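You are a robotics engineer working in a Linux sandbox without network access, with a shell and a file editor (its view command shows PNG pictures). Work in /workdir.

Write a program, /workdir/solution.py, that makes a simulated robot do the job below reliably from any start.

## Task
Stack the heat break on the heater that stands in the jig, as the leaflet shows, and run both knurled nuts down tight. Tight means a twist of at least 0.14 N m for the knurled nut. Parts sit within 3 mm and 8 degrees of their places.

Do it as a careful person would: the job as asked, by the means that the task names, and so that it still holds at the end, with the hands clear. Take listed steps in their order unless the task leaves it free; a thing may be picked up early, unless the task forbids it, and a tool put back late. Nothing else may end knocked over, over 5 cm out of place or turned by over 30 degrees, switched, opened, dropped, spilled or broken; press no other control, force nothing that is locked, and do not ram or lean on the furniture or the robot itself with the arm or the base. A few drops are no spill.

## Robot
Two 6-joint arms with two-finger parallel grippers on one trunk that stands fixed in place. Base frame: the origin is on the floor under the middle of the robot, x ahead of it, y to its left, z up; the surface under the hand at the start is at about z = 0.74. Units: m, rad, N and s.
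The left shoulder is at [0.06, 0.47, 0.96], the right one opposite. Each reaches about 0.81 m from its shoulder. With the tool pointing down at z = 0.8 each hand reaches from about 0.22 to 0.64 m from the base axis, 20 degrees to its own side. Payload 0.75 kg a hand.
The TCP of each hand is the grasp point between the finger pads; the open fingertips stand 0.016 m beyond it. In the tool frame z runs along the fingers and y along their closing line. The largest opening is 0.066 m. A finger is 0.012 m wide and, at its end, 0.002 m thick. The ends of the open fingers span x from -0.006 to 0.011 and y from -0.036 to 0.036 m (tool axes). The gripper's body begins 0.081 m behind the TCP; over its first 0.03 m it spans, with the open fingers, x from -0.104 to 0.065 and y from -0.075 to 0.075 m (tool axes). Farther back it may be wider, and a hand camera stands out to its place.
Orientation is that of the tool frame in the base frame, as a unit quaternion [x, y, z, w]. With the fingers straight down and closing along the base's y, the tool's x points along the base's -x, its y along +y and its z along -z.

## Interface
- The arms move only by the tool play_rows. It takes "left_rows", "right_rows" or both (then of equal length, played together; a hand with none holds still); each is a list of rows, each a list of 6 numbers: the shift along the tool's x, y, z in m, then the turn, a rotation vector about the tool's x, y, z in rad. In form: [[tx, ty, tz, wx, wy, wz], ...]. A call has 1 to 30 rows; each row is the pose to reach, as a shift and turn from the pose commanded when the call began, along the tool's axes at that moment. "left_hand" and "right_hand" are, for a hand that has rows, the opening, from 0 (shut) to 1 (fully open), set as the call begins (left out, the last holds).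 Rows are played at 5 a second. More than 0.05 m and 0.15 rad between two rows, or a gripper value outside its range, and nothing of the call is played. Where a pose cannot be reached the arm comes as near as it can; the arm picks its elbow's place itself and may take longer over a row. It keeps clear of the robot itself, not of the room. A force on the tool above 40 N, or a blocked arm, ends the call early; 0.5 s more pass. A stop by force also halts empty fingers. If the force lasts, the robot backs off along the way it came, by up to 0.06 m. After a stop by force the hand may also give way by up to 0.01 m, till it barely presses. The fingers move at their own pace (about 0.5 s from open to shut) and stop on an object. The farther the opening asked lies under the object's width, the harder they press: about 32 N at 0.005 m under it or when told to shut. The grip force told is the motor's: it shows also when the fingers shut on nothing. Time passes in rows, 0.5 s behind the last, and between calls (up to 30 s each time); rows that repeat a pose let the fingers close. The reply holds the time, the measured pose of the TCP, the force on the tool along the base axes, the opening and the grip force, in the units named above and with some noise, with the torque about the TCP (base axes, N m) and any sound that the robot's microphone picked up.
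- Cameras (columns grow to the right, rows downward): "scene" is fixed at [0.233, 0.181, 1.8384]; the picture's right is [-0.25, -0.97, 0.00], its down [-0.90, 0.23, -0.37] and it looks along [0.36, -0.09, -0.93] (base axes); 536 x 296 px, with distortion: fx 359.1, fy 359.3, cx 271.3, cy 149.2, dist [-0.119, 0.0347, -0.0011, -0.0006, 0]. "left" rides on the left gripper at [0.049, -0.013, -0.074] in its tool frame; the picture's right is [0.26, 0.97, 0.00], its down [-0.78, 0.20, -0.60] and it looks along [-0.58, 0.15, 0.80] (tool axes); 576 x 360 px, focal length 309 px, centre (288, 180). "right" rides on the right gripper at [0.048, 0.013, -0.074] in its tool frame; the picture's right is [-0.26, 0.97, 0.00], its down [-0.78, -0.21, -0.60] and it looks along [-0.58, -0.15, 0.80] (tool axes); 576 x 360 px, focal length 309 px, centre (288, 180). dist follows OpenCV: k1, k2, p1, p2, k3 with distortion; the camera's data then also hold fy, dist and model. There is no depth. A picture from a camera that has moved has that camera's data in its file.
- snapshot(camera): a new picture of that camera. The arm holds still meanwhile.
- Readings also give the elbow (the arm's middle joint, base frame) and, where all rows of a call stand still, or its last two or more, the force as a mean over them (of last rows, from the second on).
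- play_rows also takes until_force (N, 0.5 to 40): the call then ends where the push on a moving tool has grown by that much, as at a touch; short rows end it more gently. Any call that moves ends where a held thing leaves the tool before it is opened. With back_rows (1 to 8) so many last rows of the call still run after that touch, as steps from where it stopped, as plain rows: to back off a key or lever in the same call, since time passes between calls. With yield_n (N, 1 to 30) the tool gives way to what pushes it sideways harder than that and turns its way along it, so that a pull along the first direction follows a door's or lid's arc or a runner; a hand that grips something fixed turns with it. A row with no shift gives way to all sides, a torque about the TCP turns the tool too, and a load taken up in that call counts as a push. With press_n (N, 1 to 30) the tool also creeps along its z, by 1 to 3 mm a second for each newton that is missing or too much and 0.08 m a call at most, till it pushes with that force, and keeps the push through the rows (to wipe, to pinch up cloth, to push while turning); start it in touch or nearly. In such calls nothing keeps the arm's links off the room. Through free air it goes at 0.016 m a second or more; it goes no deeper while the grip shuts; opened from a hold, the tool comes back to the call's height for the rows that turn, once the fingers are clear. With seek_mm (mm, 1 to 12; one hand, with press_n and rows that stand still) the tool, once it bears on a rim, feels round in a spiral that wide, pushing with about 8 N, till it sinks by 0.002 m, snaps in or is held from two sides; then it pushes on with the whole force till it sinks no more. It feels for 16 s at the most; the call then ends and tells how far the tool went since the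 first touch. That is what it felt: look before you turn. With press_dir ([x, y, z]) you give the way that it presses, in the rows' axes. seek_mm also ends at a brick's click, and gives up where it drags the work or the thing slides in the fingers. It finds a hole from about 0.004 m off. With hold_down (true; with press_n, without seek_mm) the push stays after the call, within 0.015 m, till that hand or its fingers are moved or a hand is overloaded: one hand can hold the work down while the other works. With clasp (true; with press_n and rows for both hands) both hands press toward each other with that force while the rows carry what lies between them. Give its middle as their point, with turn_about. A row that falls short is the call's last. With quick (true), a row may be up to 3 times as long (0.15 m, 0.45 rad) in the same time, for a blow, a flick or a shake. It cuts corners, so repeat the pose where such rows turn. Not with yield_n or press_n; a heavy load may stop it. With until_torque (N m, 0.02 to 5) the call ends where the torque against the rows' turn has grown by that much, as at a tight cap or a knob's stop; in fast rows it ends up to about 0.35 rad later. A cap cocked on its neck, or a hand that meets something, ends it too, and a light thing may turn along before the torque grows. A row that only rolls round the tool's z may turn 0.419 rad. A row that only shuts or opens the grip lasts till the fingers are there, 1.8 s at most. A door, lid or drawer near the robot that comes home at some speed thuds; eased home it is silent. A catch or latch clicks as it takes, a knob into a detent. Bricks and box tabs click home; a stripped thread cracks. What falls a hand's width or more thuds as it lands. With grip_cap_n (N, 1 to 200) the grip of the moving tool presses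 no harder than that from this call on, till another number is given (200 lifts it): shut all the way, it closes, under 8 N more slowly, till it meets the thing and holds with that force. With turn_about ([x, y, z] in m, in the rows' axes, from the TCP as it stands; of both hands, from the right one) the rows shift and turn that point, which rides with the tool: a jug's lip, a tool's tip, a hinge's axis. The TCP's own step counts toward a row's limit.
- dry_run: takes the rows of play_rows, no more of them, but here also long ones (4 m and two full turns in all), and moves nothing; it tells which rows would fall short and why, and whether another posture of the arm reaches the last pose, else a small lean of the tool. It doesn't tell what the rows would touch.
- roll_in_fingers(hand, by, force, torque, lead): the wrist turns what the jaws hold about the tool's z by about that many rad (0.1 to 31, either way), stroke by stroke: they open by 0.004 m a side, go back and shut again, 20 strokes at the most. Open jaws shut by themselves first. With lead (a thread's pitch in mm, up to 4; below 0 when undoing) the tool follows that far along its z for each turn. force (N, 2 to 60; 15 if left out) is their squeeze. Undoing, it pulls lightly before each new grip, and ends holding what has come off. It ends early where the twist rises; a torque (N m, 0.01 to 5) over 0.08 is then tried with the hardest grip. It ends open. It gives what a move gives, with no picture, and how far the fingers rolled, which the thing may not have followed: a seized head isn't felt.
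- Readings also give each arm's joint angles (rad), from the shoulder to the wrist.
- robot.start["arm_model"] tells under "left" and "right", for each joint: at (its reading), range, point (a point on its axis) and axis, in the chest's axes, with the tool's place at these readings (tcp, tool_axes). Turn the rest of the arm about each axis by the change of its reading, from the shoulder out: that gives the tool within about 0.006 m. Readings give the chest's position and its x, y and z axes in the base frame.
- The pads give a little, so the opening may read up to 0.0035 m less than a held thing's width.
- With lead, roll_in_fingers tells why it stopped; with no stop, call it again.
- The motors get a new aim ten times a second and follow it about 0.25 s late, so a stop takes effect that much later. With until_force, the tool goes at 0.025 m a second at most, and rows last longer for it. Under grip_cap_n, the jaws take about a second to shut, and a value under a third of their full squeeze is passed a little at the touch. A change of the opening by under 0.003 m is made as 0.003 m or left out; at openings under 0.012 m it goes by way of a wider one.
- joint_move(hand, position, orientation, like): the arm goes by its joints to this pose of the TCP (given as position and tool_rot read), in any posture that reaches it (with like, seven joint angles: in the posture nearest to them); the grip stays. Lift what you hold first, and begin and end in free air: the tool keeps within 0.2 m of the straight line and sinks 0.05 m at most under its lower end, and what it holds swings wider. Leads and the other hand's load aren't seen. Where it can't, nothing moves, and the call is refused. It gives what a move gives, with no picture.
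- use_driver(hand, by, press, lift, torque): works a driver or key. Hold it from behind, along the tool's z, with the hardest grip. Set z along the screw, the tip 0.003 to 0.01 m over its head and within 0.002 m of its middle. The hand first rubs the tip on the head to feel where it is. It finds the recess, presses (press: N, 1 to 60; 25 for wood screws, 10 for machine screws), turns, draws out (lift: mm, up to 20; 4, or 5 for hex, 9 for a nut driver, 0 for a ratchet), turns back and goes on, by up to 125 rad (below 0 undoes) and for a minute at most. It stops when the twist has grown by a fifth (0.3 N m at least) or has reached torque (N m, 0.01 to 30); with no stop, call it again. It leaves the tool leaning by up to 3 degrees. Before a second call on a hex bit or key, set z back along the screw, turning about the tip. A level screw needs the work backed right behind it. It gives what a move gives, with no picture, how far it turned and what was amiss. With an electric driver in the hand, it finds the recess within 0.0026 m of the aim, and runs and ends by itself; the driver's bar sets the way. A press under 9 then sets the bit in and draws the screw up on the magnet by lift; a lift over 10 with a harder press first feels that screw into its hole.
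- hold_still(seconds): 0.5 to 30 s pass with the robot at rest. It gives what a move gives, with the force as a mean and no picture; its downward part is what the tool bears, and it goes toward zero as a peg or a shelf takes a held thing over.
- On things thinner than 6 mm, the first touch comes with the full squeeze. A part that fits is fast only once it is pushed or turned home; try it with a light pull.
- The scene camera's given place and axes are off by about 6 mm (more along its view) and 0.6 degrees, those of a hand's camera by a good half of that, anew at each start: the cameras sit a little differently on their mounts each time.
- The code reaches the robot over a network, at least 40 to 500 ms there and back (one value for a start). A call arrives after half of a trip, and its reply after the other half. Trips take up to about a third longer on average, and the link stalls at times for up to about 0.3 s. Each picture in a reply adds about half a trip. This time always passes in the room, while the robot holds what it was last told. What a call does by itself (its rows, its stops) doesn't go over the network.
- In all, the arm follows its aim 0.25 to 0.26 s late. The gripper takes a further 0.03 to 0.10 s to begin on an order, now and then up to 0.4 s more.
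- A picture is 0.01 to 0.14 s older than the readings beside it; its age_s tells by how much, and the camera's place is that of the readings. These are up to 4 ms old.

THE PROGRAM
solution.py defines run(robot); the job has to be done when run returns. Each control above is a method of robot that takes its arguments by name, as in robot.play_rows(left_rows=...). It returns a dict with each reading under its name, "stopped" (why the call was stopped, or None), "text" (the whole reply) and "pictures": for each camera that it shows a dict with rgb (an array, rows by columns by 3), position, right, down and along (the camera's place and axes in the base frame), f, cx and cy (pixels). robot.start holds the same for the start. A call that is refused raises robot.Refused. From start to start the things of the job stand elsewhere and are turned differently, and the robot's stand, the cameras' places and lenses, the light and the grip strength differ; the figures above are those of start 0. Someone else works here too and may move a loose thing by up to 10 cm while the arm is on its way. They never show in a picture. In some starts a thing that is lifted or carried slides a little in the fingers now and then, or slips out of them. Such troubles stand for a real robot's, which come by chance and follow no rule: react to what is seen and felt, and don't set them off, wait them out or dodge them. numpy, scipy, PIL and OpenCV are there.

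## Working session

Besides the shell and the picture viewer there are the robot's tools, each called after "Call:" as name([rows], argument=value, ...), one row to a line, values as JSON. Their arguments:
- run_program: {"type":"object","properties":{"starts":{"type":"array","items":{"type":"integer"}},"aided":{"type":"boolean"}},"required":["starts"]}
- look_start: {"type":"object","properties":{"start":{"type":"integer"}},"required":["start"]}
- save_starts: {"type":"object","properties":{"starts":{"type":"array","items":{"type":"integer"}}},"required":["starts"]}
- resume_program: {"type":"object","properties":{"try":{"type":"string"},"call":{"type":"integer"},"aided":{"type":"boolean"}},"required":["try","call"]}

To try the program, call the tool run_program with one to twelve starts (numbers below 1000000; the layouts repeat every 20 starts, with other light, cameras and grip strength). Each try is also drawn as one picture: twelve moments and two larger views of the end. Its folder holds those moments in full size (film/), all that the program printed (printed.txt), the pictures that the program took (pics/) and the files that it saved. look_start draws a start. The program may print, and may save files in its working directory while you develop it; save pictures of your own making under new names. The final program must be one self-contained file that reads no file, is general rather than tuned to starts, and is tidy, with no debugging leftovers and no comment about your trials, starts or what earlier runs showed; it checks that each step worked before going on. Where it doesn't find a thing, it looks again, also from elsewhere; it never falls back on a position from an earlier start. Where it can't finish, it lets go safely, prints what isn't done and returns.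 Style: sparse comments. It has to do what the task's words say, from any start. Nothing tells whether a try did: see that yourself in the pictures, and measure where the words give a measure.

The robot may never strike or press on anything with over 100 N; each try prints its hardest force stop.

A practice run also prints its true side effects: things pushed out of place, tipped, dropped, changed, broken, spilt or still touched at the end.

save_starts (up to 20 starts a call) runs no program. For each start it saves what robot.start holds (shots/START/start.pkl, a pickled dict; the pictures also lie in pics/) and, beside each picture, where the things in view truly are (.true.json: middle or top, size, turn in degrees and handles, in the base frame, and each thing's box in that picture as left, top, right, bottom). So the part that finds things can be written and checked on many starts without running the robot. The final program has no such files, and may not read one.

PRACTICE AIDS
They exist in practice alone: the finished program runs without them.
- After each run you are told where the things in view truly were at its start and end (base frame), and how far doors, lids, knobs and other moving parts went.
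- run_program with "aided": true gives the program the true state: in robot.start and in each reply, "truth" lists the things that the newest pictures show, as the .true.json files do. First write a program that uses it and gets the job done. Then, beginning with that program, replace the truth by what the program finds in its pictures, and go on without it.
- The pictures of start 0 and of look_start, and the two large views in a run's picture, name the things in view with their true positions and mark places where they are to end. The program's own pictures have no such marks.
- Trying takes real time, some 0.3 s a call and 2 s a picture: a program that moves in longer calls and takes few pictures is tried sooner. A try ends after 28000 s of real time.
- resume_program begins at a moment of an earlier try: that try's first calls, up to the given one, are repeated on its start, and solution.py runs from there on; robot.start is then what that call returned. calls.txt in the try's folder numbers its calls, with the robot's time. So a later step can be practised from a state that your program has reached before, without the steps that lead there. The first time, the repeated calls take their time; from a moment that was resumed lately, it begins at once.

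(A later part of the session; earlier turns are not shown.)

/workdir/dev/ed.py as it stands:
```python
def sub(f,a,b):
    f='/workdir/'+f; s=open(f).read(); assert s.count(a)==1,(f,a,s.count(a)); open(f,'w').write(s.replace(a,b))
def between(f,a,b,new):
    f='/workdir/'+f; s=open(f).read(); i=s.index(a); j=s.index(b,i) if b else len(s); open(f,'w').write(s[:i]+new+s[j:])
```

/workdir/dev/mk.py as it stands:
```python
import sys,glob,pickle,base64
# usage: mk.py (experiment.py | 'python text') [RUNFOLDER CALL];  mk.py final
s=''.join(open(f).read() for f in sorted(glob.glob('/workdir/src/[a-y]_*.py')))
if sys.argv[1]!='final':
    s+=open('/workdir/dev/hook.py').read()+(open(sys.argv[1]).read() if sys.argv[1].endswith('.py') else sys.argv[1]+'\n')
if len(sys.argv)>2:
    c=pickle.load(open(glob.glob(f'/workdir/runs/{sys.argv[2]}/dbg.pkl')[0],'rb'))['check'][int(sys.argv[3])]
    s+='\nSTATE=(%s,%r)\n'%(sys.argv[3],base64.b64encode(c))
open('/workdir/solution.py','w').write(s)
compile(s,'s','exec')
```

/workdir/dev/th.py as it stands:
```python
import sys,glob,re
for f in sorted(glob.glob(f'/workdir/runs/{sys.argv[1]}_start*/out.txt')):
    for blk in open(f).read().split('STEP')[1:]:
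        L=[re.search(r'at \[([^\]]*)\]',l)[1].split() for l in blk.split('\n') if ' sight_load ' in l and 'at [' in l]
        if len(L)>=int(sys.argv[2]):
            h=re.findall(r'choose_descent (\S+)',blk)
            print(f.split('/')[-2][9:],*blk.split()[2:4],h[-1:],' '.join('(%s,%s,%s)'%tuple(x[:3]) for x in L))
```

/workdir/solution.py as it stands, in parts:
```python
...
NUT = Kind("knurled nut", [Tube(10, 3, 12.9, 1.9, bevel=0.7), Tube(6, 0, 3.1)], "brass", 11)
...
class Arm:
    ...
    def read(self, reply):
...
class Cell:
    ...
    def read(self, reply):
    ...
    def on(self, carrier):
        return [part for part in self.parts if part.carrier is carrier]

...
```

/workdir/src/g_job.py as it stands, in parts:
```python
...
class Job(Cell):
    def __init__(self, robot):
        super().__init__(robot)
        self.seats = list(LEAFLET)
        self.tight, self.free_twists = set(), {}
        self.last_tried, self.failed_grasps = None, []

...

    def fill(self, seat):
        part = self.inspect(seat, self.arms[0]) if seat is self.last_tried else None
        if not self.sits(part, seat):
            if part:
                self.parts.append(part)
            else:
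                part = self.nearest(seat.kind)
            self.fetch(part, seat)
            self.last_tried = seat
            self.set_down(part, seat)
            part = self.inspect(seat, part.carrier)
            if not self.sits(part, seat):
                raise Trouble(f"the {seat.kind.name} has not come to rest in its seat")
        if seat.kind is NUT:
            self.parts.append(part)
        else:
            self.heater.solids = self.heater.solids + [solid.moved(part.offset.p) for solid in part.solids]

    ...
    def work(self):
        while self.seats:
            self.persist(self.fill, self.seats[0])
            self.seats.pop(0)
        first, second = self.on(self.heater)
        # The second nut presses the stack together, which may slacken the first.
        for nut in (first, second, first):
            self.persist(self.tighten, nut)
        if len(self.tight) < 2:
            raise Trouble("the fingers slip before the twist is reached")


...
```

View /workdir/runs/024_start50/film.png

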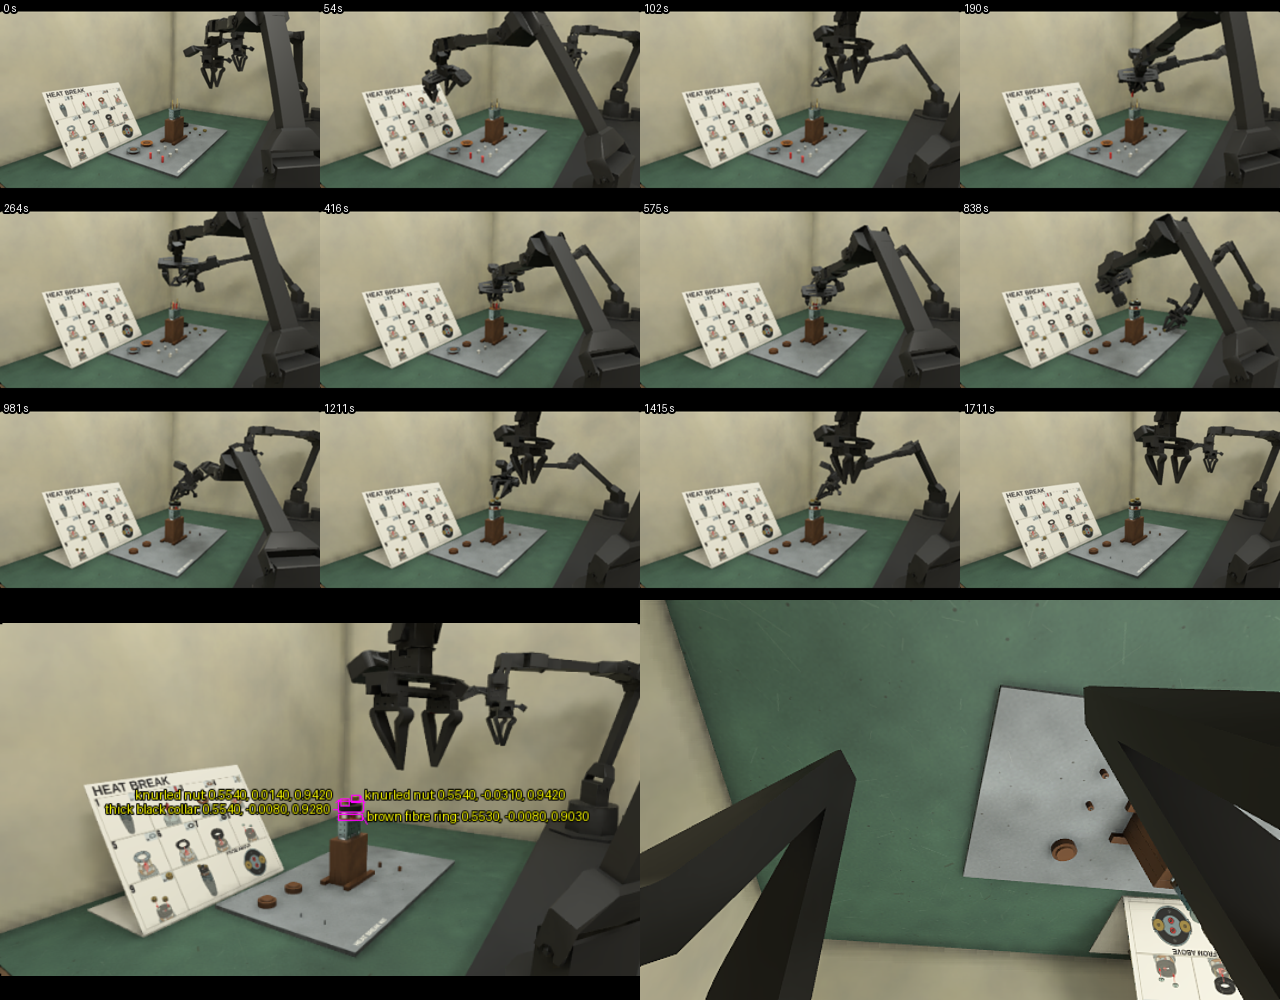

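```bash
cd /workdir; cat dev/tw4.py; python3 dev/tw4.py '024_start*' | cut -c1-260; grep -h '!call\|!refused' runs/024_start*/out.txt | cut -c1-220
```

```text
import sys,glob,re,numpy as np
for f in sorted(glob.glob(f'/workdir/runs/{sys.argv[1]}/out.txt')):
    k=-1; R=[[],[]]
    for l in open(f):
        w=l.split()
        if l.startswith('STEP') and 'tighten' in l: k+=1
        elif k>=0 and len(w)>4 and w[1]=='stroke' and 'tw' in w:
            F,T=[np.array(x.split(),float) for x in re.findall(r'\[([^\]]*)\]',l)[:2]]; h=np.radians((41.6 if k==1 else -42.7)-int(w[2])); r=-.0055*np.array([np.cos(h),np.sin(h)])
            R[k%2].append((int(w[3]),T[2],r[0]*F[1]-r[1]*F[0],*F,*[int(x) for x in w[w.index('tw')+1:]][:5]))
    for r in R:
        fr=np.median([x[1:6] for x in r if x[0]==12],0); st=np.array([x[1:] for x in r if x[0]>12][-6:]); print(f[14:-8],'free',fr.round(2),'stalled',st[:,:5].mean(0).round(2),'by reading',st[:,5:].mean(0).round(0))
024_start40 free [ 0.1   0.04 -7.65  3.65  0.05] stalled [ 0.35  0.05 -8.6   4.75 -0.17] by reading [21. 22. 15. 16. 35.]
024_start40 free [ 0.1   0.04 -5.95 -7.15 -0.05] stalled [ 0.26  0.04 -6.17 -7.22  0.03] by reading [ 8.  8. 18. 29. 26.]
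024_start41 free [ 0.06  0.04 -7.95  3.9   0.  ] stalled [ 0.26  0.03 -6.08 -5.67  0.55] by reading [ 7.  7. 16. 25. 26.]
024_start41 free [ 0.1   0.04 -5.1  -7.4   0.  ] stalled [ 0.17  0.05 -8.65  4.6  -0.12] by reading [10. 20. 19. 11. 17.]
024_start42 free [ 0.02  0.02 -4.4  -2.    0.05] stalled [ 0.14  0.05 -8.53  2.38 -0.5 ] by reading [14. 24. 20. 12. 14.]
024_start42 free nan stalled [ 0.36  0.02 -8.52  4.42 -0.65] by reading [16. 16.  8.  5. 36.]
024_start43 free [ 0.07  0.04 -7.35  3.8   0.2 ] stalled [ 0.3   0.05 -9.    4.62  0.03] by reading [21. 23. 20.  8. 30.]
024_start43 free [ 0.1   0.04 -3.65 -7.1  -1.35] stalled [ 0.18  0.04 -4.22 -7.55 -0.55] by reading [ 6. 17. 30. 26. 18.]
024_start44 free [ 0.08  0.04 -7.65  3.4  -0.05] stalled [ 0.08  0.04 -8.1   4.35 -0.23] by reading [ 3. 36. 28. 22.  8.]
024_start44 free [ 0.06  0.04 -5.   -7.45 -0.05] stalled [ 0.22  0.04 -4.72 -7.65  0.02] by reading [ 8.  8. 22. 23. 22.]
024_start45 free [ 0.09  0.04 -8.2   4.5   0.25] stalled [ 0.28  0.04 -7.78  4.13 -0.13] by reading [11.  8. 13. 32. 28.]
024_start45 free [ 0.1   0.04 -5.7  -7.6  -0.05] stalled [ 0.25  0.04 -4.97 -7.78 -0.37] by reading [ 5.  7. 18. 26. 25.]
024_start46 free [ 0.09  0.05 -8.5   4.75  0.2 ] stalled [ 0.26  0.05 -8.45  4.32  0.23] by reading [ 8.  5.  8. 25. 26.]
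024_start46 free [ 0.1   0.05 -6.   -8.6   0.2 ] stalled [ 0.17  0.04 -4.55 -7.73  0.07] by reading [ 3.  5. 28. 22. 17.]
024_start47 free [ 0.09  0.05 -9.25  5.2  -0.1 ] stalled [ 0.1   0.05 -8.92  5.57 -0.15] by reading [ 6. 28. 27. 20. 10.]
024_start47 free [ 0.08  0.04 -4.8  -7.3  -0.9 ] stalled [ 0.22  0.04 -4.47 -7.52  0.22] by reading [11. 11. 10. 22. 22.]
024_start48 free [ 0.06  0.05 -9.8   4.25 -0.1 ] stalled [ 0.36  0.05 -8.9   4.6  -0.32] by reading [18. 20. 10. 11. 36.]
024_start48 free [ 0.08  0.05 -5.5  -8.25  0.2 ] stalled [ 0.22  0.04 -5.12 -7.58  0.03] by reading [ 6.  8. 30. 26. 22.]
024_start49 free [ 0.08  0.05 -8.5   4.45 -0.15] stalled [ 0.37  0.05 -8.5   3.88 -0.37] by reading [18. 19. 12. 13. 37.]
024_start49 free [ 0.08  0.05 -5.85 -9.15 -0.2 ] stalled [ 0.18  0.05 -4.93 -8.4  -0.08] by reading [ 8.  9. 24. 23. 18.]
024_start50 free [ 0.11  0.04 -6.8   3.35  0.2 ] stalled [ 0.08  0.04 -7.82  4.47  0.75] by reading [ 2. 22. 14. 14.  8.]
024_start50 free [ 0.1   0.04 -5.   -7.8  -0.1 ] stalled [ 0.11  0.03 -6.53  3.12 -0.25] by reading [ 0. 22. 28. 22. 11.]
024_start51 free [ 0.08  0.03 -5.15 -7.9  -0.05] stalled [ 0.06  0.03 -4.63 -7.18  0.1 ] by reading [-0. 23. 25. 18.  6.]
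024_start51 free [ 0.08  0.04 -4.1  -7.15  0.1 ] stalled [ 0.26  0.04 -3.95 -6.83  0.45] by reading [ 6.  6.  9. 26. 26.]
  !call 792 play_rows stopped in row 3 (right hand): the held thing left the tool; the commanded pose is now the measured one right joints allow a turn about the tool's z of: [1.92, -4.189]|stopped in row 3 (right hand):
  !call 60 play_rows stopped in row 6 (left hand): the held thing left the tool; the commanded pose is now the measured one left joints allow a turn about the tool's z of: [0.349, -5.76]|stopped in row 6 (left hand): the
  !call 701 play_rows stopped in row 3 (left hand): the held thing left the tool; the commanded pose is now the measured one left joints allow a turn about the tool's z of: [1.745, -4.189]|stopped in row 3 (left hand): t
  !call 893 play_rows stopped in row 7 (left hand): the held thing left the tool; the commanded pose is now the measured one left joints allow a turn about the tool's z of: [3.316, -2.618]|stopped in row 7 (left hand): t
  !call 135 play_rows stopped in row 4 (left hand): the held thing left the tool; the commanded pose is now the measured one left joints allow a turn about the tool's z of: [2.967, -2.967]|stopped in row 4 (left hand): t
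  !call 805 play_rows stopped in row 3 (left hand): the held thing left the tool; the commanded pose is now the measured one left joints allow a turn about the tool's z of: [1.92, -4.014]|stopped in row 3 (left hand): th
numpy/_core/fromnumeric.py:3860: RuntimeWarning: Mean of empty slice.
  return _methods._mean(a, axis=axis, dtype=dtype,
numpy/_core/_methods.py:144: RuntimeWarning: invalid value encountered in scalar divide
  ret = ret.dtype.type(ret / rcount)
```

```bash
cd /workdir; cat > dev/tw5.py <<'EOF'
import sys,glob,re
for f in sorted(glob.glob(f'/workdir/runs/{sys.argv[1]}/out.txt')):
    out=f[14:-8]; on=False
    for l in open(f):
        w=l.split()
        if l.startswith('STEP') and 'tighten' in l: on=True; out+='\n  @'+w[1]
        elif not on: continue
        elif l.startswith('PRINT'): out+=' !'+' '.join(w[4:9])
        elif len(w)>4 and w[1]=='stroke' and 'tw' in w:
            i=w.index('tw'); tw=[int(x) for x in w[i+1:]]
            if int(w[3])>12: out+=' [%d %sN]'%(max(tw),w[i-1][:2])
            elif len(sys.argv)>2: out+=' %d'%max(tw)
        elif len(w)>3 and w[1]=='sight_nut' and len(sys.argv)>2:
            m=re.search(r' (\S+) T .* y(\S+)',l)
            if m: out+=' z%s/y%d'%(m[1][:4],float(m[2]))
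    print(out)
EOF
python3 dev/tw5.py '024_start*'; python3 dev/tw5.py '024_start50' v; python3 dev/tw5.py '024_start42' v;  python3 dev/tw5.py '024_start41' v
```

```text
024_start40
  @455 [10 31N] [9 31N] [12 30N] [11 31N] [14 31N] [20 31N] [34 31N] [29 31N] [31 30N] [30 30N] [36 31N]
  @584 [7 30N] [11 31N] [13 30N] [29 30N] [32 30N] [34 31N] [31 30N] [40 31N]
  @695 [38 31N] [35 30N] [32 31N] [37 31N] [36 31N]
024_start41
  @581 [9 32N] [9 32N] [11 33N] [14 32N] [33 33N] [29 33N] [34 33N] [33 32N] [31 32N]
  @706 [11 33N] [8 33N] [12 33N] [14 32N] [29 33N] !the right arm stopped: stopped
  @815 [36 32N] [30 33N] [26 33N] [35 32N] [32 33N]
  @855 [31 32N] [24 32N] [18 32N] [26 33N] [23 33N] [26 32N]
024_start42
  @587 [11 32N] [11 31N] [8 32N] [10 31N] [9 31N] [9 32N] [10 31N] [14 31N] [28 31N] [31 18N] !the left arm stopped: stopped
  @725 [36 32N] [31 32N] [31 32N] [38 32N] [44 31N]
  @765 [10 31N] [16 31N] [19 32N] [26 31N] [22 32N] [34 31N] [32 31N]
  @874 [33 32N] [34 31N] [34 31N] !the left arm stopped: stopped
  @916 [32 31N] [28 32N] [27 32N] [26 32N] [32 31N]
024_start43
  @530 [12 33N] [12 32N] [11 32N] [12 33N] [22 32N] [37 33N] [32 32N] [45 32N] [41 33N] [36 32N]
  @662 [16 33N] [14 33N] [12 33N] [16 33N] [30 32N] [39 32N] [31 33N] [28 32N] [41 32N]
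  @780 [37 33N] [41 32N] [32 32N] [29 33N] [31 33N]
024_start44
  @472 [9 32N] [11 32N] [8 33N] [12 32N] [32 33N] [33 32N] [30 33N] [30 33N] [33 33N]
  @597 [11 33N] [16 32N] [35 32N] [30 33N] [27 32N] [29 32N] [30 32N]
  @707 [33 33N] [43 32N] [40 33N] [39 33N] [32 33N]
024_start45
  @449 [10 29N] [10 29N] [11 28N] [22 28N] [30 29N] [38 29N] [35 28N] [35 29N] [30 29N]
  @574 [7 28N] [13 28N] [11 29N] [12 28N] [11 28N] [34 29N] [28 29N] [29 28N] [33 28N] [35 28N]
  @694 [30 29N] [37 29N] [35 28N] [35 28N] [33 29N]
024_start46
  @474 [12 27N] [10 27N] [11 27N] [13 27N] [12 27N] [13 26N] [26 27N] [21 26N] [31 27N] [30 27N] [27 27N] [27 26N]
  @610 [11 27N] [10 26N] [10 27N] [21 26N] [21 27N] [25 26N] [32 27N] [29 26N] [26 26N] [27 27N] [28 26N]
  @742 [27 27N] [26 26N] [24 27N] [28 26N] [27 27N] [29 27N]
024_start47
  @478 [11 33N] [7 32N] [15 32N] [19 33N] [30 33N] [30 32N] [34 33N] [29 32N] [28 32N]
  @598 [11 32N] [13 33N] [30 33N] [27 33N] [28 33N] [29 32N] [25 32N]
  @707 [22 33N] [23 32N] [29 32N] [28 33N] [25 33N] [38 33N] [31 33N]
024_start48
  @451 [10 33N] [21 32N] [32 33N] [32 32N] [33 33N] [36 32N] [31 33N]
  @562 [10 33N] [13 33N] [9 32N] [18 33N] [30 32N] [40 32N] [39 33N] [37 33N] [30 33N]
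  @680 [34 32N] [36 33N] [39 32N] [40 33N] [39 33N]
024_start49
  @446 [9 32N] [8 33N] [10 33N] [13 33N] [11 33N] [25 33N] [29 32N] [33 33N] [32 32N] [39 32N]
  @568 [12 33N] [13 33N] [29 32N] [29 33N] [32 32N] [27 33N] [29 33N]
  @677 [33 33N] [40 33N] [46 32N] [34 33N] [32 33N]
024_start50
  @494 [10 31N] [9 31N] [10 31N] [11 31N] [11 30N] [15 31N] [32 30N] [29 31N] [33 31N] [28 29N] [28 31N]
  @623 [11 31N] [11 30N] [11 30N] [15 31N] [30 31N] [38 30N] [33 30N] [37 30N] [35 30N]
  @741 [36 31N] [19 31N] [25 31N] [24 30N] [25 31N] [30 31N] [23 31N] [27 31N] [26 31N] !the left arm stopped: stopped
  @828 [24 31N] [31 31N] [26 30N] [32 31N] [28 30N] [28 31N] [29 30N]
024_start51
  @487 [10 28N] [9 28N] [10 28N] [6 28N] [9 27N] [21 28N] [34 27N] [39 27N] [32 28N] [27 27N] [25 27N]
  @631 [8 27N] [10 28N] [10 27N] [12 28N] [11 28N] [19 27N] [23 27N] [29 27N] [25 28N] [23 28N] [22 27N] [31 28N] [30 27N] [30 27N]
  @778 [23 28N] [19 26N] [24 28N] [20 28N] [20 28N] [20 28N] [23 28N] [21 27N] [22 28N] [23 27N] [23 28N] [22 28N] [23 27N] [23 28N] [28 27N] [29 28N] [27 28N] [26 27N]
024_start50
  @494 z37.5/y-92 13 6 z37.6/y92 11 13 z37.2/y-60 1 3 z37.0/y119 11 10 z36.7/y-60 11 9 z35.8/y119 12 11 z35.5/y-60 10 10 z35.1/y119 15 11 z34.9/y-61 12 13 z34.4/y119 [10 31N] z34.3/y28 [9 31N] z33.8/y-61 [10 31N] z33.6/y-151 [11 31N] z33.7/y119 [11 30N] z33.5/y29 [15 31N] z33.3/y-61 [32 30N] z33.6/y-124 [29 31N] z33.4/y-130 [33 31N] z33.6/y-135 [28 29N] z33.6/y-148 [28 31N] z33.3/y-150
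  @623 z38.0/y-90 10 10 z37.7/y83 6 9 z37.2/y-106 8 6 z36.8/y67 11 10 z36.5/y-113 8 8 z36.1/y67 8 9 z35.7/y-113 11 10 z35.5/y66 13 12 z35.1/y-113 7 4 z34.7/y66 12 14 z34.3/y-113 [11 31N] z34.2/y156 [11 30N] z34.1/y65 [11 30N] z33.8/y-25 [15 31N] z33.7/y-114 [30 31N] z33.7/y171 [38 30N] z33.7/y168 [33 30N] z33.7/y166 [37 30N] z33.7/y165 [35 30N] z33.7/y165
  @741 z33.5/y-150 [36 31N] z33.5/y-151 [19 31N] z33.7/y-155 [25 31N] z33.6/y-157 [24 30N] z33.6/y-158 [25 31N] z33.5/y-159 [30 31N] z33.6/y-159 [23 31N] z33.5/y-159 [27 31N] z33.5/y-160 [26 31N] !the left arm stopped: stopped
  @828 z33.5/y-160 [24 31N] z33.6/y-161 [31 31N] z33.6/y-161 [26 30N] z33.6/y-161 [32 31N] z33.6/y-162 [28 30N] z33.5/y-162 [28 31N] z33.5/y-162 [29 30N] z33.5/y-163
024_start42
  @587 z38.0/y-89 5 -13 z37.4/y93 3 -9 z37.1/y-66 -7 7 z36.8/y115 8 -11 z36.3/y-66 10 -4 z35.5/y115 4 -10 z35.1/y-65 12 -1 z34.8/y115 8 1 z34.5/y-66 [11 32N] z34.4/y-156 [11 31N] z34.2/y114 [8 32N] z34.1/y23 [10 31N] z33.8/y-66 [9 31N] z33.7/y-156 [9 32N] z33.4/y114 [10 31N] z33.3/y23 [14 31N] z33.3/y-66 [28 31N] z33.3/y-126 [31 18N] !the left arm stopped: stopped
  @725 z34.0/y-130 [36 32N] z33.3/y-141 [31 32N] z33.3/y-147 [31 32N] z33.3/y-148 [38 32N] z33.3/y-149 [44 31N] z33.3/y-150
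  @765 z38.2/y-96 7 -5 z37.6/y88 4 10 z37.4/y-72 -6 9 z37.0/y109 -1 7 z36.6/y-71 -6 0 z36.2/y109 -7 11 z35.9/y-71 -8 -6 z35.6/y109 -1 -2 z35.3/y-71 5 12 z34.9/y109 2 -3 z34.7/y-71 15 5 z34.3/y109 [10 31N] z34.0/y19 [16 31N] z33.9/y-72 [19 32N] z33.9/y-121 [26 31N] z33.9/y-127 [22 32N] z33.8/y-135 [34 31N] z33.9/y-136 [32 31N] z33.9/y-139
  @874 z33.9/y-150 [33 32N] z33.4/y-151 [34 31N] z33.2/y-152 [34 31N] !the left arm stopped: stopped
  @916 z33.6/y-151 [32 31N] z33.5/y-157 [28 32N] z33.3/y-158 [27 32N] z33.3/y-158 [26 32N] z33.3/y-159 [32 31N] z33.3/y-159
024_start41
  @581 z38.0/y-105 -6 2 z37.6/y87 9 8 z37.5/y-62 7 12 z37.2/y128 7 -5 z36.7/y-24 8 10 z36.0/y-175 4 1 z35.6/y30 -3 7 z35.5/y-141 -8 -2 z35.1/y57 6 15 z34.8/y-101 5 8 z34.5/y92 -2 10 z34.3/y-60 [9 32N] z34.1/y-150 [9 32N] z33.8/y119 [11 33N] z33.6/y29 [14 32N] z33.5/y-61 [33 33N] z33.5/y-140 [29 33N] z33.6/y-143 [34 33N] z33.6/y-146 [33 32N] z33.5/y-149 [31 32N] z33.7/y-151
  @706 z37.9/y-99 14 5 z37.3/y82 11 10 z37.0/y-95 10 7 z36.6/y108 10 14 z36.3/y-72 9 8 z36.0/y108 9 2 z35.6/y-72 9 11 z35.3/y108 3 13 z34.9/y-72 10 -3 z34.5/y108 12 4 z34.2/y-72 [11 33N] z34.0/y-162 [8 33N] z33.8/y108 [12 33N] z33.8/y17 [14 32N] z33.7/y-72 [29 33N] !the right arm stopped: stopped
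  @815 z33.7/y-128 [36 32N] z33.6/y-135 [30 33N] z33.6/y-143 [26 33N] z33.7/y-145 [35 32N] z33.7/y-147 [32 33N] z33.7/y-149
  @855 z33.6/y-151 [31 32N] z33.6/y-153 [24 32N] z33.5/y-155 [18 32N] z33.6/y-156 [26 33N] z33.6/y-157 [23 33N] z33.5/y-158 [26 32N] z33.5/y-158
```

```bash
cd /workdir; python3 dev/th.py 024 6; awk '/STEP .* fill 11/,/STEP .* fill 13/' runs/024_start41/out.txt | sed -E 's/( [01]\.[0-9]+\/[01]\.[0-9]+){3,}/ ../' | cut -c1-200 | head -60
```

```text
41 11 washer ['42.84'] (1.,-21.6,60.1) (0.2,-22.,46.9) (0.8,-22.6,43.8) (1.,-21.2,50.1) (-0.8,-22.3,46.7) (0.7,-23.5,45.7) (0.1,-22.7,47.2) (-0.,-22.5,42.8) (0.3,-22.1,51.3) (0.2,-22.1,48.3) (-0.2,-20.6,43.8) (0.9,-22.5,50.) (0.2,-22.,47.8) (0.4,-22.2,43.6) (0.8,-22.5,49.6) (-0.6,-22.2,47.)
42 10 washer ['37.69'] (-0.2,22.8,60.2) (0.3,22.5,48.1) (0.6,23.1,43.4) (0.1,21.8,52.3) (0.2,22.6,46.8) (0.7,24.1,43.8) (2.1,22.8,52.5) (-0.1,22.1,46.1) (0.7,24.,43.4) (0.7,22.2,52.) (0.7,21.9,47.5) (0.6,22.6,47.) (1.2,23.5,43.2) (0.4,23.9,51.) (0.2,22.6,47.) (0.2,22.2,40.2) (0.2,22.9,40.7) (0.4,23.,40.7) (0.5,23.6,41.1)
43 8 black ['42.73'] (-1.6,0.4,58.7) (-0.,0.7,47.3) (1.6,-0.4,44.1) (-0.,-1.9,48.3) (-0.2,-0.,47.) (0.,0.2,37.9)
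43 10 washer ['18.72'] (0.5,22.8,62.1) (0.4,22.8,48.3) (-0.4,21.8,38.8) (-0.2,21.8,36.5) (-0.2,21.7,36.3) (-0.3,21.6,36.2)
43 12 knurled ['42.73'] (0.,22.6,59.6) (-0.3,22.7,47.6) (0.4,23.,43.) (0.5,22.,46.4) (0.4,22.8,46.6) (-0.2,22.3,37.9)
43 13 knurled ['42.78'] (0.4,-21.8,60.6) (0.3,-22.1,48.1) (0.8,-21.8,43.6) (0.7,-22.4,47.) (0.3,-21.6,47.2) (0.9,-24.,45.6) (-0.2,-22.2,47.2) (-0.4,-22.9,38.2)
45 13 knurled ['42.94'] (-0.8,-21.5,62.1) (0.5,-22.3,46.5) (2.7,-21.,44.4) (0.7,-22.8,49.6) (0.9,-22.5,47.7) (0.1,-22.1,47.5) (-0.9,-23.1,39.1)
47 10 washer ['19.81'] (1.6,24.3,62.1) (-0.6,22.3,46.2) (0.3,22.,38.6) (0.3,22.5,38.5) (0.5,22.6,38.4) (0.4,22.7,38.5)
48 11 washer ['18.17'] (1.3,-22.9,58.7) (-0.6,-22.5,46.5) (-0.3,-22.8,40.8) (0.,-22.5,39.1) (0.1,-22.5,38.9) (0.,-22.4,38.7)
50 6 ceramic ['-44.14'] (-0.2,23.7,59.8) (0.6,22.5,46.3) (1.4,21.5,42.6) (-0.2,22.5,49.9) (-0.3,22.9,46.9) (0.9,22.2,40.9)
50 10 washer ['37.93'] (2.3,24.5,60.1) (-0.4,22.6,47.5) (0.4,24.9,44.) (-1.8,21.7,49.3) (0.3,22.1,46.8) (0.5,23.,43.4) (-0.2,22.3,49.7) (0.1,22.8,47.3) (0.3,23.,40.6) (-0.6,22.4,40.8)
STEP 346 fill 11 washer t 766.00 real 1603
  346 choose_grasp right tilt 48.00 head 59.56
  347 sight_part 0.83 d [-0.1 0.1 0.4 0. -0. 0. ] T 0.5 -0.1 -0.5 y-90.0 t0
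  354 sight_part 0.71 d [-0.4 -0.5 0.2 0. -0. 0. ] T 0.9 0.4 -0.7 y-90.0 t0
  346 pick gap 14.20
  357 choose_descent 18.87 34.90
  359 sight_load 0.76/0.84 P0.0,0.1 0.89/0.97 0.86/0.97 d [ 1.1 0.6 0.9 0.1 -0.3 -0. ] at [ 1. -21.6 60.1 0.2 0. ] T 1.0 0.6 -0.2 y-140.0 t0
  361 choose_descent 42.84 37.90
  363 sight_load 0.73/0.84 P-0.0,0.1 0.79/0.95 0.78/0.95 d [-0.1 -0.1 -0. 0.1 -0.1 0. ] at [ 0.2 -22. 46.9 0.4 -0. ] T 0.8 -0.0 -0.0 y-116.0 t0
  368 sight_load 0.73/0.84 P-0.0,0.1 .. d [-0.3 -0.2 0.2 -0. -0. -0. ] at [ 0.8 -22.6 43.8 0.7 -0. ] T 1.2 0.6 0.1 y-116.0 t0
  371 sight_load 0.78/0.83 P-0.2,-0.2 0.81/0.98 0.81/0.98 d [ 0.3 0.2 -0.1 -0. -0.1 -0. ] at [ 1. -21.2 50.1 0.3 -0. ] T 0.0 0.3 -0.2 y-116.0 t1
  376 sight_load 0.73/0.81 P-0.0,-0.0 .. d [-0.1 -0. 0. -0. -0. 0. ] at [ -0.8 -22.3 46.7 0.3 -0. ] T 0.8 0.4 0.2 y-116.0 t1
  381 sight_load 0.72/0.82 P-0.0,0.0 0.79/0.95 0.79/0.93 d [-0.1 -0. 0. -0. -0.1 0. ] at [ 0.7 -23.5 45.7 0.6 -0. ] T 0.3 0.5 0.1 y-116.0 t1
  384 sight_load 0.73/0.82 P-0.1,0.0 .. d [-0. -0. 0. -0. -0. 0.] at [ 0.1 -22.7 47.2 0.3 -0. ] T -0.1 0.7 -0.4 y-116.0 t1
  389 sight_load 0.72/0.82 P-0.1,-0.0 .. d [-0.6 -0.7 0.1 -6.3 7.7 0. ] at [ -0. -22.5 42.8 9.2 -0. ] T 0.9 0.4 0.0 y-115.0 t7
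  392 sight_load 0.83/0.83 P-0.0,0.1 .. d [ 0.3 -0.4 -0.1 -0. -0. 0. ] at [ 0.3 -22.1 51.3 0.2 -0. ] T 0.7 1.1 0.6 y-115.0 t3
  397 sight_load 0.76/0.82 P-0.0,0.1 .. d [-0.1 0.1 0. -0. -0. 0. ] at [ 0.2 -22.1 48.3 0.3 -0. ] T 0.8 1.1 0.5 y-115.0 t3
  402 sight_load 0.75/0.83 P0.0,0.1 .. d [-0.1 0.4 0.4 -0.1 -0.1 -0. ] at [ -0.2 -20.6 43.8 0.7 -0. ] T 1.2 0.6 0.1 y-115.0 t1
  405 sight_load 0.80/0.83 P-0.0,0.1 .. d [ 0.1 -0.1 -0. -0.1 -0.1 0. ] at [ 0.9 -22.5 50. 0.5 -0. ] T 0.1 0.5 -0.1 y-115.0 t1
  410 sight_load 0.78/0.83 P-0.0,0.1 .. d [ 0. 0. -0. -0.2 -0.1 -0. ] at [ 0.2 -22. 47.8 0.4 -0. ] T 0.8 1.0 0.0 y-115.0 t1
  415 sight_load 0.75/0.82 P-0.0,-0.0 .. d [ 0. -0.5 0.2 -0.2 0. 0. ] at [ 0.4 -22.2 43.6 0.7 -0. ] T 0.6 1.2 0.2 y-115.0 t1
  418 sight_load 0.80/0.82 P0.0,0.0 0.87/0.90 0.65/0.97 d [-0.2 -0.1 -0.1 -0.2 0.1 0. ] at [ 0.8 -22.5 49.6 0.6 -0. ] T 0.2 1.5 0.3 y-116.0 t0
  421 sight_load 0.78/0.83 P0.0,-0.1 0.83/0.89 0.67/0.95 d [ 0.1 -0.1 -0. -0.2 0.1 0. ] at [ -0.6 -22.2 47. 0.4 -0. ] T 0.6 1.2 -0.1 y-115.0 t0
  357 set_down released at [ -0.6 -22.2 47. 0.4 -0. ]
PRINT 423 Trying again: the right arm cannot reach [ 0.55 -0.04  0.95].
  426 choose_parking [-120. -60. 6.88] tilt 48.00 lean 10.37
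  453 take_stock found 3 of 3 [('washer', -121, -58, 1, 0), ('knurled', -70, -185, 7, 0), ('knurled', -15, -185, 7, 0)]
STEP 453 fill 11 washer t 962.70 real 2677
  456 find_on_pin 0.77/0.74 P0.2,0.0 .. None 
  458 choose_grasp right tilt 48.00 head 31.51
  461 sight_part 0.80 d [-0.1 -0.1 0.1 0. -0. 0. ] T 0.6 0.2 -0.5 y-158.0 t0
  464 sight_part 0.65 d [-0.7 -0.4 0.3 0. -0. 0. ] T 1.4 0.6 -0.8 y-158.0 t0
  458 pick gap 14.20
  469 choose_descent 42.84 32.90
  473 sight_load 0.75/0.84 P0.1,-0.1 0.81/0.98 0.82/0.98 d [ 0.9 1.4 -0.5 0.1 -0. 0. ] at [ 0.8 -22.6 56.6 0.3 0. ] T 0.2 0.5 -0.7 y-158.0 t0
  475 choose_descent 42.85 32.90
  481 sight_load 0.79/0.84 P0.1,-0.1 0.83/0.92 0.81/0.88 d [-0.2 -0.1 0.1 0.1 0. 0. ] at [ 1.1 -22.8 47.4 0.3 0. ] T 0.9 0.8 -0.5 y-158.0 t0
  488 sight_load 0.77/0.84 P0.2,-0.1 0.82/0.96 0.81/0.92 d [-0.1 -0. 0. 0.1 -0. -0. ] at [ -0.5 -22.7 46.4 0.1 0. ] T 0.5 0.7 -0.5 y-158.0 t0
  492 sight_load 0.73/0.82 P0.1,-0.0 0.81/0.83 0.82/0.81 d [-0.3 0.2 0.1 -0.1 -0.1 0. ] at [ -0.8 -22. 39. 0.2 0. ] T 0.8 1.0 -0.2 y-158.0 t1
  469 set_down released at [ -0.4 -23.3 31.6 0.4 0. ]
  498 find_on_pin 0.75/0.83 P0.3,-0.1 0.85/1.00 [ -0.1 -22.9 31.7 0.3 0. ] T 0.1 -0.1 -0.8 y-158.0 t0
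STEP 500 fill 12 knurled nut t 1072.10 real 3264
  500 choose_grasp right tilt 48.00 head 45.15
  501 sight_part 0.89 d [ 0.3 0.2 0.2 -0. 0. -0. ] T -0.6 -0.1 -0.5 y-90.0 t0
  505 sight_part 0.13 d [-0.2 0.4 0.4 -0. -0. -0. ] T 54.6 -0.4 -0.9 y-90.0 t0
  500 pick gap 33.90
PRINT 506 Trying again: the knurled nut is not where it was.
  530 take_stock found 2 of 2 [('knurled', -15, -185, 7, 0), ('knurled', -120, -152, 7, 0)]
STEP 530 fill 12 knurled nut t 1145.70 real 3356
  530 choose_grasp right tilt 48.00 head 52.82
  533 sight_part 0.90 d [ 0.3 0.2 0.2 -0. 0. 0. ] T -0.1 0.2 -0.8 y-89.0 t0
  537 sight_part 0.95 d [-0. -0.1 0.1 -0. -0. 0. ] T -0.1 0.3 -0.9 y-89.0 t0
  530 pick gap 19.00
  540 choose_descent 42.86 38.90
  542 sight_load 0.75/0.80 P0.5,-0.0 0.82/0.96 0.82/0.99 d [-0.6 -0.2 0.2 0. 0.1 -0. ] at [-0.5 22.3 61.2 0.5 -0. ] T 0.5 -0.3 0.1 y-100.0 t0
  544 choose_descent 42.85 38.90
  545 sight_load 0.68/0.84 P0.4,0.0 .. d [-0.5 -0.4 0.1 -0. 0.1 0. ] at [-0.2 22.8 49.4 0.7 -0. ] T 0.2 0.3 -0.1 y-100.0 t1
  548 sight_load 0.67/0.83 P-0.2,-0.1 .. d [-0.5 -0.4 -0.1 -0.1 0.3 -0. ] at [-0.3 22.2 37.9 0.9 -0. ] T 0.3 0.7 -0.5 y-103.0 t0
  540 set_down released at [-0. 22.2 38.1 0.5 -0. ]
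  555 find_on_pin 0.73/0.83 P0.3,-0.1 0.90/1.00 [ 0. 22.3 38.1 0.5 -0. ] T 0.0 0.7 -0.8 y-105.0 t0
```

```bash
cd /workdir; awk '/STEP .* fill 10/,/STEP .* fill 11/' runs/024_start42/out.txt | sed -E 's/( [01]\.[0-9]+\/[01]\.[0-9]+){3,}/ ../' | cut -c1-160 | head -30; for k in 10 11 12 13; do echo seat $k; for f in runs/024_start*; do awk "/STEP .* fill $k/,/STEP .* (fill $((k+1))|tighten)/" $f/out.txt | grep find_on_pin | tail -1 | sed -E 's/.*(P[-0-9.,]+).*\[ *([^ ]+) +([^ ]+) +([^ ]+).*/\1 (\2,\3,\4)/' | tr '\n' ' '; done; echo; done
```

```text
STEP 408 fill 10 washer t 764.60 real 1441
  408 choose_grasp right tilt 48.00 head 55.05
  409 sight_part 0.77 d [ 0.1 -0.3 0.2 0. -0. 0. ] T -0.1 0.0 0.0 y-90.0 t0
  413 sight_part 0.83 d [-0.1 -0.3 0.1 0. -0. 0. ] T 0.0 0.3 -0.1 y-90.0 t0
  408 pick gap 14.30
  416 choose_descent 37.71 35.90
  418 sight_load 0.75/0.89 P-0.1,-0.2 .. d [ 0.2 0.3 0.8 0.1 -0.1 -0. ] at [-0.2 22.8 60.2 0.1 -0. ] T 0.2 0.2 -0.4 y-122.0 t0
  420 choose_descent 37.69 36.90
  424 sight_load 0.75/0.88 P-0.1,-0.1 0.76/0.94 0.76/0.94 d [ 0. 0. -0. 0.1 -0.1 -0. ] at [ 0.3 22.5 48.1 0.3 -0. ] T 0.7 0.5 -0.3 y-122.0 t1
  429 sight_load 0.73/0.89 P-0.2,-0.2 0.82/0.94 0.80/0.94 d [0. 0.1 0.1 0. 0.1 0. ] at [ 0.6 23.1 43.4 0.8 -0. ] T 0.4 -0.1 -0.5 y-121.0 t1
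  432 sight_load 0.76/0.89 P-0.2,-0.2 0.80/0.94 0.81/0.94 d [-0. -0. 0. 0. 0.1 -0. ] at [ 0.1 21.8 52.3 0.3 -0. ] T 0.9 0.2 -0.4 y-121.0 t1
  437 sight_load 0.74/0.88 P-0.2,-0.2 0.82/0.89 0.82/0.89 d [ 0. -0.1 -0. 0. 0.1 -0. ] at [ 0.2 22.6 46.8 0.4 -0. ] T 0.8 0.4 0.1 y-121.0 t1
  442 sight_load 0.76/0.87 P-0.3,-0.2 0.78/0.96 d [-0.4 -0.3 0.8 -4.7 5.7 0. ] at [ 0.7 24.1 43.8 6.6 -0. ] T 0.3 0.8 0.1 y-120.0 t8
  445 sight_load 0.79/0.88 P-0.2,-0.2 0.83/0.92 0.82/0.86 d [ 0. 0.1 -0. -0.1 -0. 0. ] at [ 2.1 22.8 52.5 0.1 -0. ] T 0.9 0.2 -0.7 y-120.0 t1
  450 sight_load 0.78/0.88 P-0.1,-0.1 0.83/0.89 0.83/0.81 d [ 0. 0. -0. -0. -0. 0.] at [-0.1 22.1 46.1 0.1 -0. ] T 0.1 -0.1 -0.3 y-121.0 t2
  455 sight_load 0.71/0.86 P-0.1,-0.2 0.88/0.98 d [ 0.2 -0.2 1. -9. 4.9 -0. ] at [ 0.7 24. 43.4 9.9 -0. ] T 0.2 0.8 0.5 y-120.0 t10
  458 sight_load 0.79/0.88 P-0.1,-0.2 0.94/0.90 0.94/0.89 d [-0.1 -0. 0.1 -0.1 -0. -0. ] at [ 0.7 22.2 52. 0.5 -0. ] T 0.3 0.8 -0.1 y-122.0 t1
  466 sight_load 0.71/0.88 P-0.0,-0.1 0.97/0.88 0.97/0.88 d [-0. 0.1 0. -0. -0. 0. ] at [ 0.7 21.9 47.5 0.2 -0. ] T 0.3 0.1 0.4 y-122.0 t1
  471 sight_load 0.71/0.88 P0.0,-0.1 0.96/0.90 0.96/0.90 d [-0.1 0.1 -0. -0. -0. 0. ] at [ 0.6 22.6 47. 0. -0. ] T 0.4 0.4 -0.1 y-122.0 t0
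  476 sight_load 0.63/0.85 P0.2,-0.2 .. d [-0.2 -0.1 1.5 -7.6 10.8 1.3] at [ 1.2 23.5 43.2 12.8 -0. ] T 0.6 0.3 -0.4 y-121.0 t13
  479 sight_load 0.55/0.89 P0.1,-0.2 0.92/0.92 0.93/0.92 d [ 0.1 0.1 0.1 -0.1 0.1 0. ] at [ 0.4 23.9 51. 0.4 -0. ] T 0.6 0.1 -0.1 y-121.0 t2
  483 sight_load 0.60/0.86 P0.0,-0.3 0.94/0.86 0.93/0.86 d [ 0.3 0.2 0.1 -0.1 0.1 0. ] at [ 0.2 22.6 47. 0.3 -0. ] T -0.2 0.4 -0.2 y-121.0 t1
  488 sight_load 0.66/0.88 P0.1,-0.4 0.84/0.93 0.80/0.91 d [ 0.2 -0.1 0.1 -0.1 0. -0. ] at [ 0.2 22.2 40.2 0.2 -0. ] T -0.2 -0.2 -0.3 y-121.0 t1
  491 sight_load 0.64/0.88 P0.1,-0.4 0.88/0.95 0.77/0.93 d [ 0.1 0.1 -0. -0.1 0.1 -0. ] at [ 0.2 22.9 40.7 0.6 -0. ] T -0.2 0.1 0.1 y-121.0 t1
  494 sight_load 0.63/0.87 P0.1,-0.2 0.91/0.91 0.79/0.89 d [ 0. 0.2 0. -0.1 0.1 -0. ] at [ 0.4 23. 40.7 0.6 -0. ] T -0.3 -0.0 0.1 y-121.0 t1
  497 sight_load 0.65/0.87 P0.0,-0.2 0.80/1.00 0.82/1.00 d [ 0.1 0.6 0.3 -0.1 0. -0. ] at [ 0.5 23.6 41.1 0.5 -0. ] T 0.5 -0.6 -0.3 y-121.0 t0
  416 set_down released at [ 0.5 23.6 41.1 0.5 -0. ]
  503 find_on_pin 0.74/0.87 P0.0,0.1 0.95/1.00 [-0. 23.1 31.6 0.6 0. ] T 0.1 -0.2 0.3 y-121.0 t0
STEP 505 fill 11 washer t 880.40 real 2318
seat 10
P-0.1,-0.2 (-0.2,22.6,31.6) P0.0,-0.0 (0.4,22.9,31.6) P0.0,0.1 (-0.,23.1,31.6) P-0.0,-0.3 (0.4,22.6,31.6) P0.0,-0.3 (-0.1,23.,31.6) P-0.2,-0.3 (-0.,22.,31.7) P0.1,-0.1 (-0.1,22.2,31.7) P-0.0,0.0 (-0.2,23.,31.6) P-0.0,-0.1 (0.3,22.3,31.7) P0.1,-0.2 (0.2,23.1,31.6) P-0.1,0.1 (-0.7,22.7,31.6) P-0.0,0.0 (-0.4,23.,31.5) 
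seat 11
P0.1,0.1 (-0.8,-22.4,31.6) P0.3,-0.1 (-0.1,-22.9,31.7) P0.1,0.1 (-0.2,-22.9,31.8) P-0.0,-0.2 (-0.4,-22.1,31.8) P0.3,-0.1 (0.2,-22.2,31.8) P-0.1,-0.3 (0.2,-22.6,31.6) P0.1,-0.1 (-0.,-22.5,31.7) P0.0,0.0 (-0.6,-22.3,31.9) P0.3,0.2 (-0.6,-22.5,31.6) P0.2,-0.0 (0.,-22.,31.8) P0.1,0.2 (-0.2,-23.,31.7) P0.0,0.0 (-0.6,-22.1,31.6) 
seat 12
P-0.1,0.1 (0.1,22.6,38.) P0.3,-0.1 (0.,22.3,38.1) P0.2,0.1 (0.2,22.8,38.2) P0.2,-0.1 (0.4,22.5,38.2) P0.6,-0.0 (-0.2,22.6,38.2) P-0.1,-0.1 (-0.3,21.8,38.) P0.2,0.0 (-0.1,22.5,38.2) P0.0,0.0 (-0.1,22.3,38.2) P0.2,0.2 (0.3,22.5,38.2) P0.1,-0.0 (-0.,22.5,38.2) P0.1,0.2 (-0.3,22.5,38.2) P0.1,0.0 (-0.1,22.7,38.1) 
seat 13
P-0.2,0.1 (-0.,-22.7,38.1) P0.1,-0.0 (0.2,-22.8,38.) P-0.1,-0.1 (0.,-22.2,38.2) P0.2,-0.1 (-0.3,-22.8,38.3) P0.1,0.0 (0.2,-22.7,38.3) P-0.1,-0.2 (-0.5,-23.1,38.1) P-0.2,-0.0 (0.1,-22.6,38.2) P-0.1,-0.1 (-0.2,-22.7,38.3) P-0.1,0.0 (0.3,-22.5,38.2) P-0.2,-0.1 (0.2,-22.5,38.3) P-0.2,0.1 (-0.1,-22.3,38.3) P-0.2,-0.0 (0.1,-22.3,38.2) 
```

```bash
cd /workdir; for f in runs/019_start*/out.txt runs/021_start*/out.txt runs/024_start*/out.txt; do awk -v f=$f '/STEP.*tighten/{exit} /^STEP/{s=$0} /PRINT.*(slipped|left the tool)/{print f, s; print "   ", substr($0,1,70); p=1} /take_stock/{if(p){print substr($0,1,520); p=0}}' $f; done
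```

```text
runs/019_start0/out.txt STEP 293 fill 7 steel backing ring t 520.20 real 685
    PRINT 303 Trying again: the steel backing ring slipped out of the fing
  329 take_stock missing [] [('washer', -15, -120, 13, 0), ('knurled', -15, -185, 6, 0), ('washer', -70, -120, 13, 0), ('knurled', -70, -185, 7, 0), ('black', 75, -220, 6, 0), ('black', 75, -130, 13, 0), ('steel', 32, 154, 1, 0)]
runs/019_start5/out.txt STEP 121 fill 2 brown fibre ring t 226.10 real 310
    PRINT 147 Trying again: the left arm stopped: stopped in row 5 (left h
  175 take_stock missing [] [('washer', -15, -120, 13, 0), ('knurled', -15, -185, 6, 0), ('washer', -70, -120, 13, 0), ('black', 76, -220, 6, 0), ('ceramic', -15, 170, 7, 0), ('knurled', -70, -185, 7, 0), ('steel', 75, 220, 13, 0), ('black', 75, -130, 13, 0), ('ceramic', -15, 120, 7, 0), ('ceramic', -70, 170, 7, 0), ('ceramic', -70, 120, 7, 0)]
runs/021_start27/out.txt STEP 368 fill 12 knurled nut t 692.60 real 1005
    PRINT 378 Trying again: the knurled nut slipped out of the fingers.
  401 take_stock found 2 of 2 [('knurled', -15, -185, 6, 0), ('knurled', -69, -185, 7, 0)]
runs/024_start42/out.txt STEP 48 fill 0 red sleeve t 130.40 real 203
    PRINT 60 Trying again: the red sleeve slipped out of the fingers.
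  85 take_stock found 14 of 14 [('red', -15, 225, 12, 0), ('washer', -70, -120, 13, 0), ('washer', -15, -120, 13, 0), ('brown', 76, 130, 13, 0), ('red', -70, 225, 12, 0), ('ceramic', -15, 170, 7, 0), ('ceramic', -15, 120, 7, 0), ('knurled', -15, -185, 6, 0), ('ceramic', -70, 170, 7, 0), ('steel', 76, 220, 13, 0), ('ceramic', -70, 120, 7, 0), ('knurled', -70, -185, 7, 0), ('black', 75, -220, 6, 0), ('black', 75, -130, 13, 0)]
runs/024_start46/out.txt STEP 113 fill 2 brown fibre ring t 270.10 real 450
    PRINT 135 Trying again: the left arm stopped: stopped in row 4 (left h
  159 take_stock found 11 of 12 [('washer', -15, -120, 13, 0), ('washer', -70, -120, 13, 0), ('knurled', -70, -185, 7, 0), ('black', 75, -221, 6, 0), ('knurled', -15, -185, 6, 0), ('ceramic', -15, 120, 7, 0), ('steel', 75, 220, 13, 0), ('ceramic', -15, 170, 7, 0), ('black', 75, -130, 13, 0), ('ceramic', -70, 120, 7, 0), ('ceramic', -70, 170, 7, 0)]
```

```bash
cd /workdir; cat > /tmp/e.py <<'EOF'
import sys; sys.path.insert(0,'/workdir/dev')
from ed import *
sub('src/g_job.py','''        self.tight, self.free_twists = set(), {}
''','''        self.nuts, self.tight, self.free_twists = [], set(), {}
''')
sub('src/g_job.py','''    def fill(self, seat):
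''','''    def fill(self, seat):
        self.parts = self.on(self.board) + self.nuts
''')
sub('src/g_job.py','''        if seat.kind is NUT:
            self.parts.append(part)
''','''        if seat.kind is NUT:
            self.parts.append(part)
            self.nuts.append(part)
''')
sub('src/g_job.py','''        first, second = self.on(self.heater)
        # The second nut presses the stack together, which may slacken the first.
        for nut in (first, second, first):
''','''        # The second nut presses the stack together, which may slacken the first.
        for nut in self.nuts + self.nuts[:1]:
''')
EOF
python3 /tmp/e.py; python3 dev/mk.py final; awk 'length>122{print FILENAME": "FNR": "length}' src/*.py; python3 -m pyflakes solution.py 2>&1 | head; python3 - <<'EOF'
import ast,re,collections
s=open('/workdir/solution.py').read(); t=ast.parse(s)
names=set()
for n in ast.walk(t):
    if isinstance(n,(ast.FunctionDef,ast.ClassDef)): names.add(n.name)
    elif isinstance(n,ast.Name) and isinstance(n.ctx,ast.Store): names.add(n.id)
    elif isinstance(n,ast.Attribute) and isinstance(n.ctx,ast.Store): names.add(n.attr)
    elif isinstance(n,ast.alias): names.add(n.asname or n.name)
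    elif isinstance(n,ast.arg): names.add(n.arg)
loads=collections.Counter([n.id for n in ast.walk(t) if isinstance(n,ast.Name) and isinstance(n.ctx,ast.Load)]+[n.attr for n in ast.walk(t) if isinstance(n,ast.Attribute) and isinstance(n.ctx,ast.Load)])
print([n for n in names if not loads[n]])
EOF
grep -n "#" solution.py
```

```text
src/e_arm.py: 152: 126
src/e_arm.py: 153: 127
src/f_cell.py: 64: 125
src/f_cell.py: 160: 128
src/f_cell.py: 202: 126
src/f_cell.py: 213: 128
src/f_cell.py: 222: 123
src/g_job.py: 65: 127
src/g_job.py: 134: 127
src/g_job.py: 137: 124
src/g_job.py: 355: 123
python3.13: No module named pyflakes
['__matmul__', 'run', '__sub__', '__call__', '_', '__add__']
82:# ---------------------------------------------------------------- solids and their edges
224:# ---------------------------------------------------------------- the kit and the gripper (mm)
253:# Lightness against the board, redness and yellowness.
318:# ---------------------------------------------------------------- pictures
551:# ---------------------------------------------------------------- arms
693:        # The pose is told more finely than the joint angles are.
786:# ---------------------------------------------------------------- what is where
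901:        # The rings have play on their studs, so the last word is with the pins.
932:        # Small parts show their lean too poorly to be trusted over the way they were taken.
956:        # Glare only ever brightens, so the darker samples tell the colour.
1028:# ---------------------------------------------------------------- the job
1036:# Looks at the kit: the point (ahead of the board's middle, toward the arm's side, up; m), the camera's distance,
1037:# and the hand's heading, tilt and roll (degrees).
1407:        # On a nut that no longer turns, the twist comes and goes as the pads ride over the knurl.
1439:        # The second nut presses the stack together, which may slacken the first.
```

```bash
cd /workdir; awk 'length>120{print FILENAME": "FNR": "$0}' src/*.py
```

```text
src/c_kit.py: 57:                 yield upright(UP * middle, heading * DEG) @ Pose(R=rot([0, lean * DEG, 0])) @ Pose(-UP * self.height / 2)
src/e_arm.py: 152:         weights = ((8, (points[1] + points[2]) / 2, 1), (8, (points[2] + points[4]) / 2, 2), (9, pose([-0.015, 0, -0.11]), 5))
src/e_arm.py: 153:         return sum(weight * (axes * np.cross(UP, at - points)).sum(1) * (np.arange(6) <= last) for weight, at, last in weights)
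src/f_cell.py: 64:         bodies = [self.board, self.heater, *self.parts, *expected] + [b for a in self.arms if a is not arm for b in a.hand()]
src/f_cell.py: 65:         return View(self.robot.snapshot(camera=camera), camera, arm and arm.camera, bodies, arm.hand()[:2] if arm else ())
src/f_cell.py: 160:             fits.append((fit.support(part) * (self.colour(part.kind, part.pose, views) in (part.kind.colour, None)), part.pose))
src/f_cell.py: 186:         """The likeliest poses for a part on each top, with the top's height and the pictures that show the place best."""
src/f_cell.py: 202:                 for pose in best_poses(views, kind.solids, poses, (kind.radius + kind.height) / 2)[:3 if kind.is_ring else 5]:
src/f_cell.py: 213:                        > 0.8 * (part.kind.radius + min(part.kind.radius, kind.radius)) for part in self.on(self.board)], axis=0)
src/f_cell.py: 222:                 support = Fit(views, [part], {part: (pose, spread((2, 2, 0.75 * slack), (slack, slack, 8)))}).support(part)
src/g_job.py: 65:         return arm.looking_at(point, distance, arm.toward(point) + arm.sign * heading * DEG, tilt * DEG, arm.sign * roll * DEG)
src/g_job.py: 131:         for flip, tilt, spin, skew in product([Pose(), kind.flip][:1 + kind.reversible], tilts, range(0, 360, 5), skews):
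src/g_job.py: 134:                 yield flip, upright(middle.p, skew) @ middle.inv() @ tool, tilt, abs(wrap(skew, np.pi / 2)) + abs(tool.R[2, 1])
src/g_job.py: 137:         """An arm, the way up to take a part and the tool's pose on it; given a seat, such that it can be set down there."""
src/g_job.py: 140:         skews = np.array((0, -15, 15, -30, 30, 80, 90, 100) if abs(part.pose.R[2, 2]) < 0.75 and not seat else [0]) * DEG
src/g_job.py: 306:                 arm.glide(next((pose for pose in rises if arm.joints_for(pose) is not None), rises[-1]), 0.04, free=False)
src/g_job.py: 355:         arm.follow(path[:1] + path[:len(path) - readings + 1], False, gap=NUT.width - 8 * MM, grip_cap_n=force, quick=True)
```

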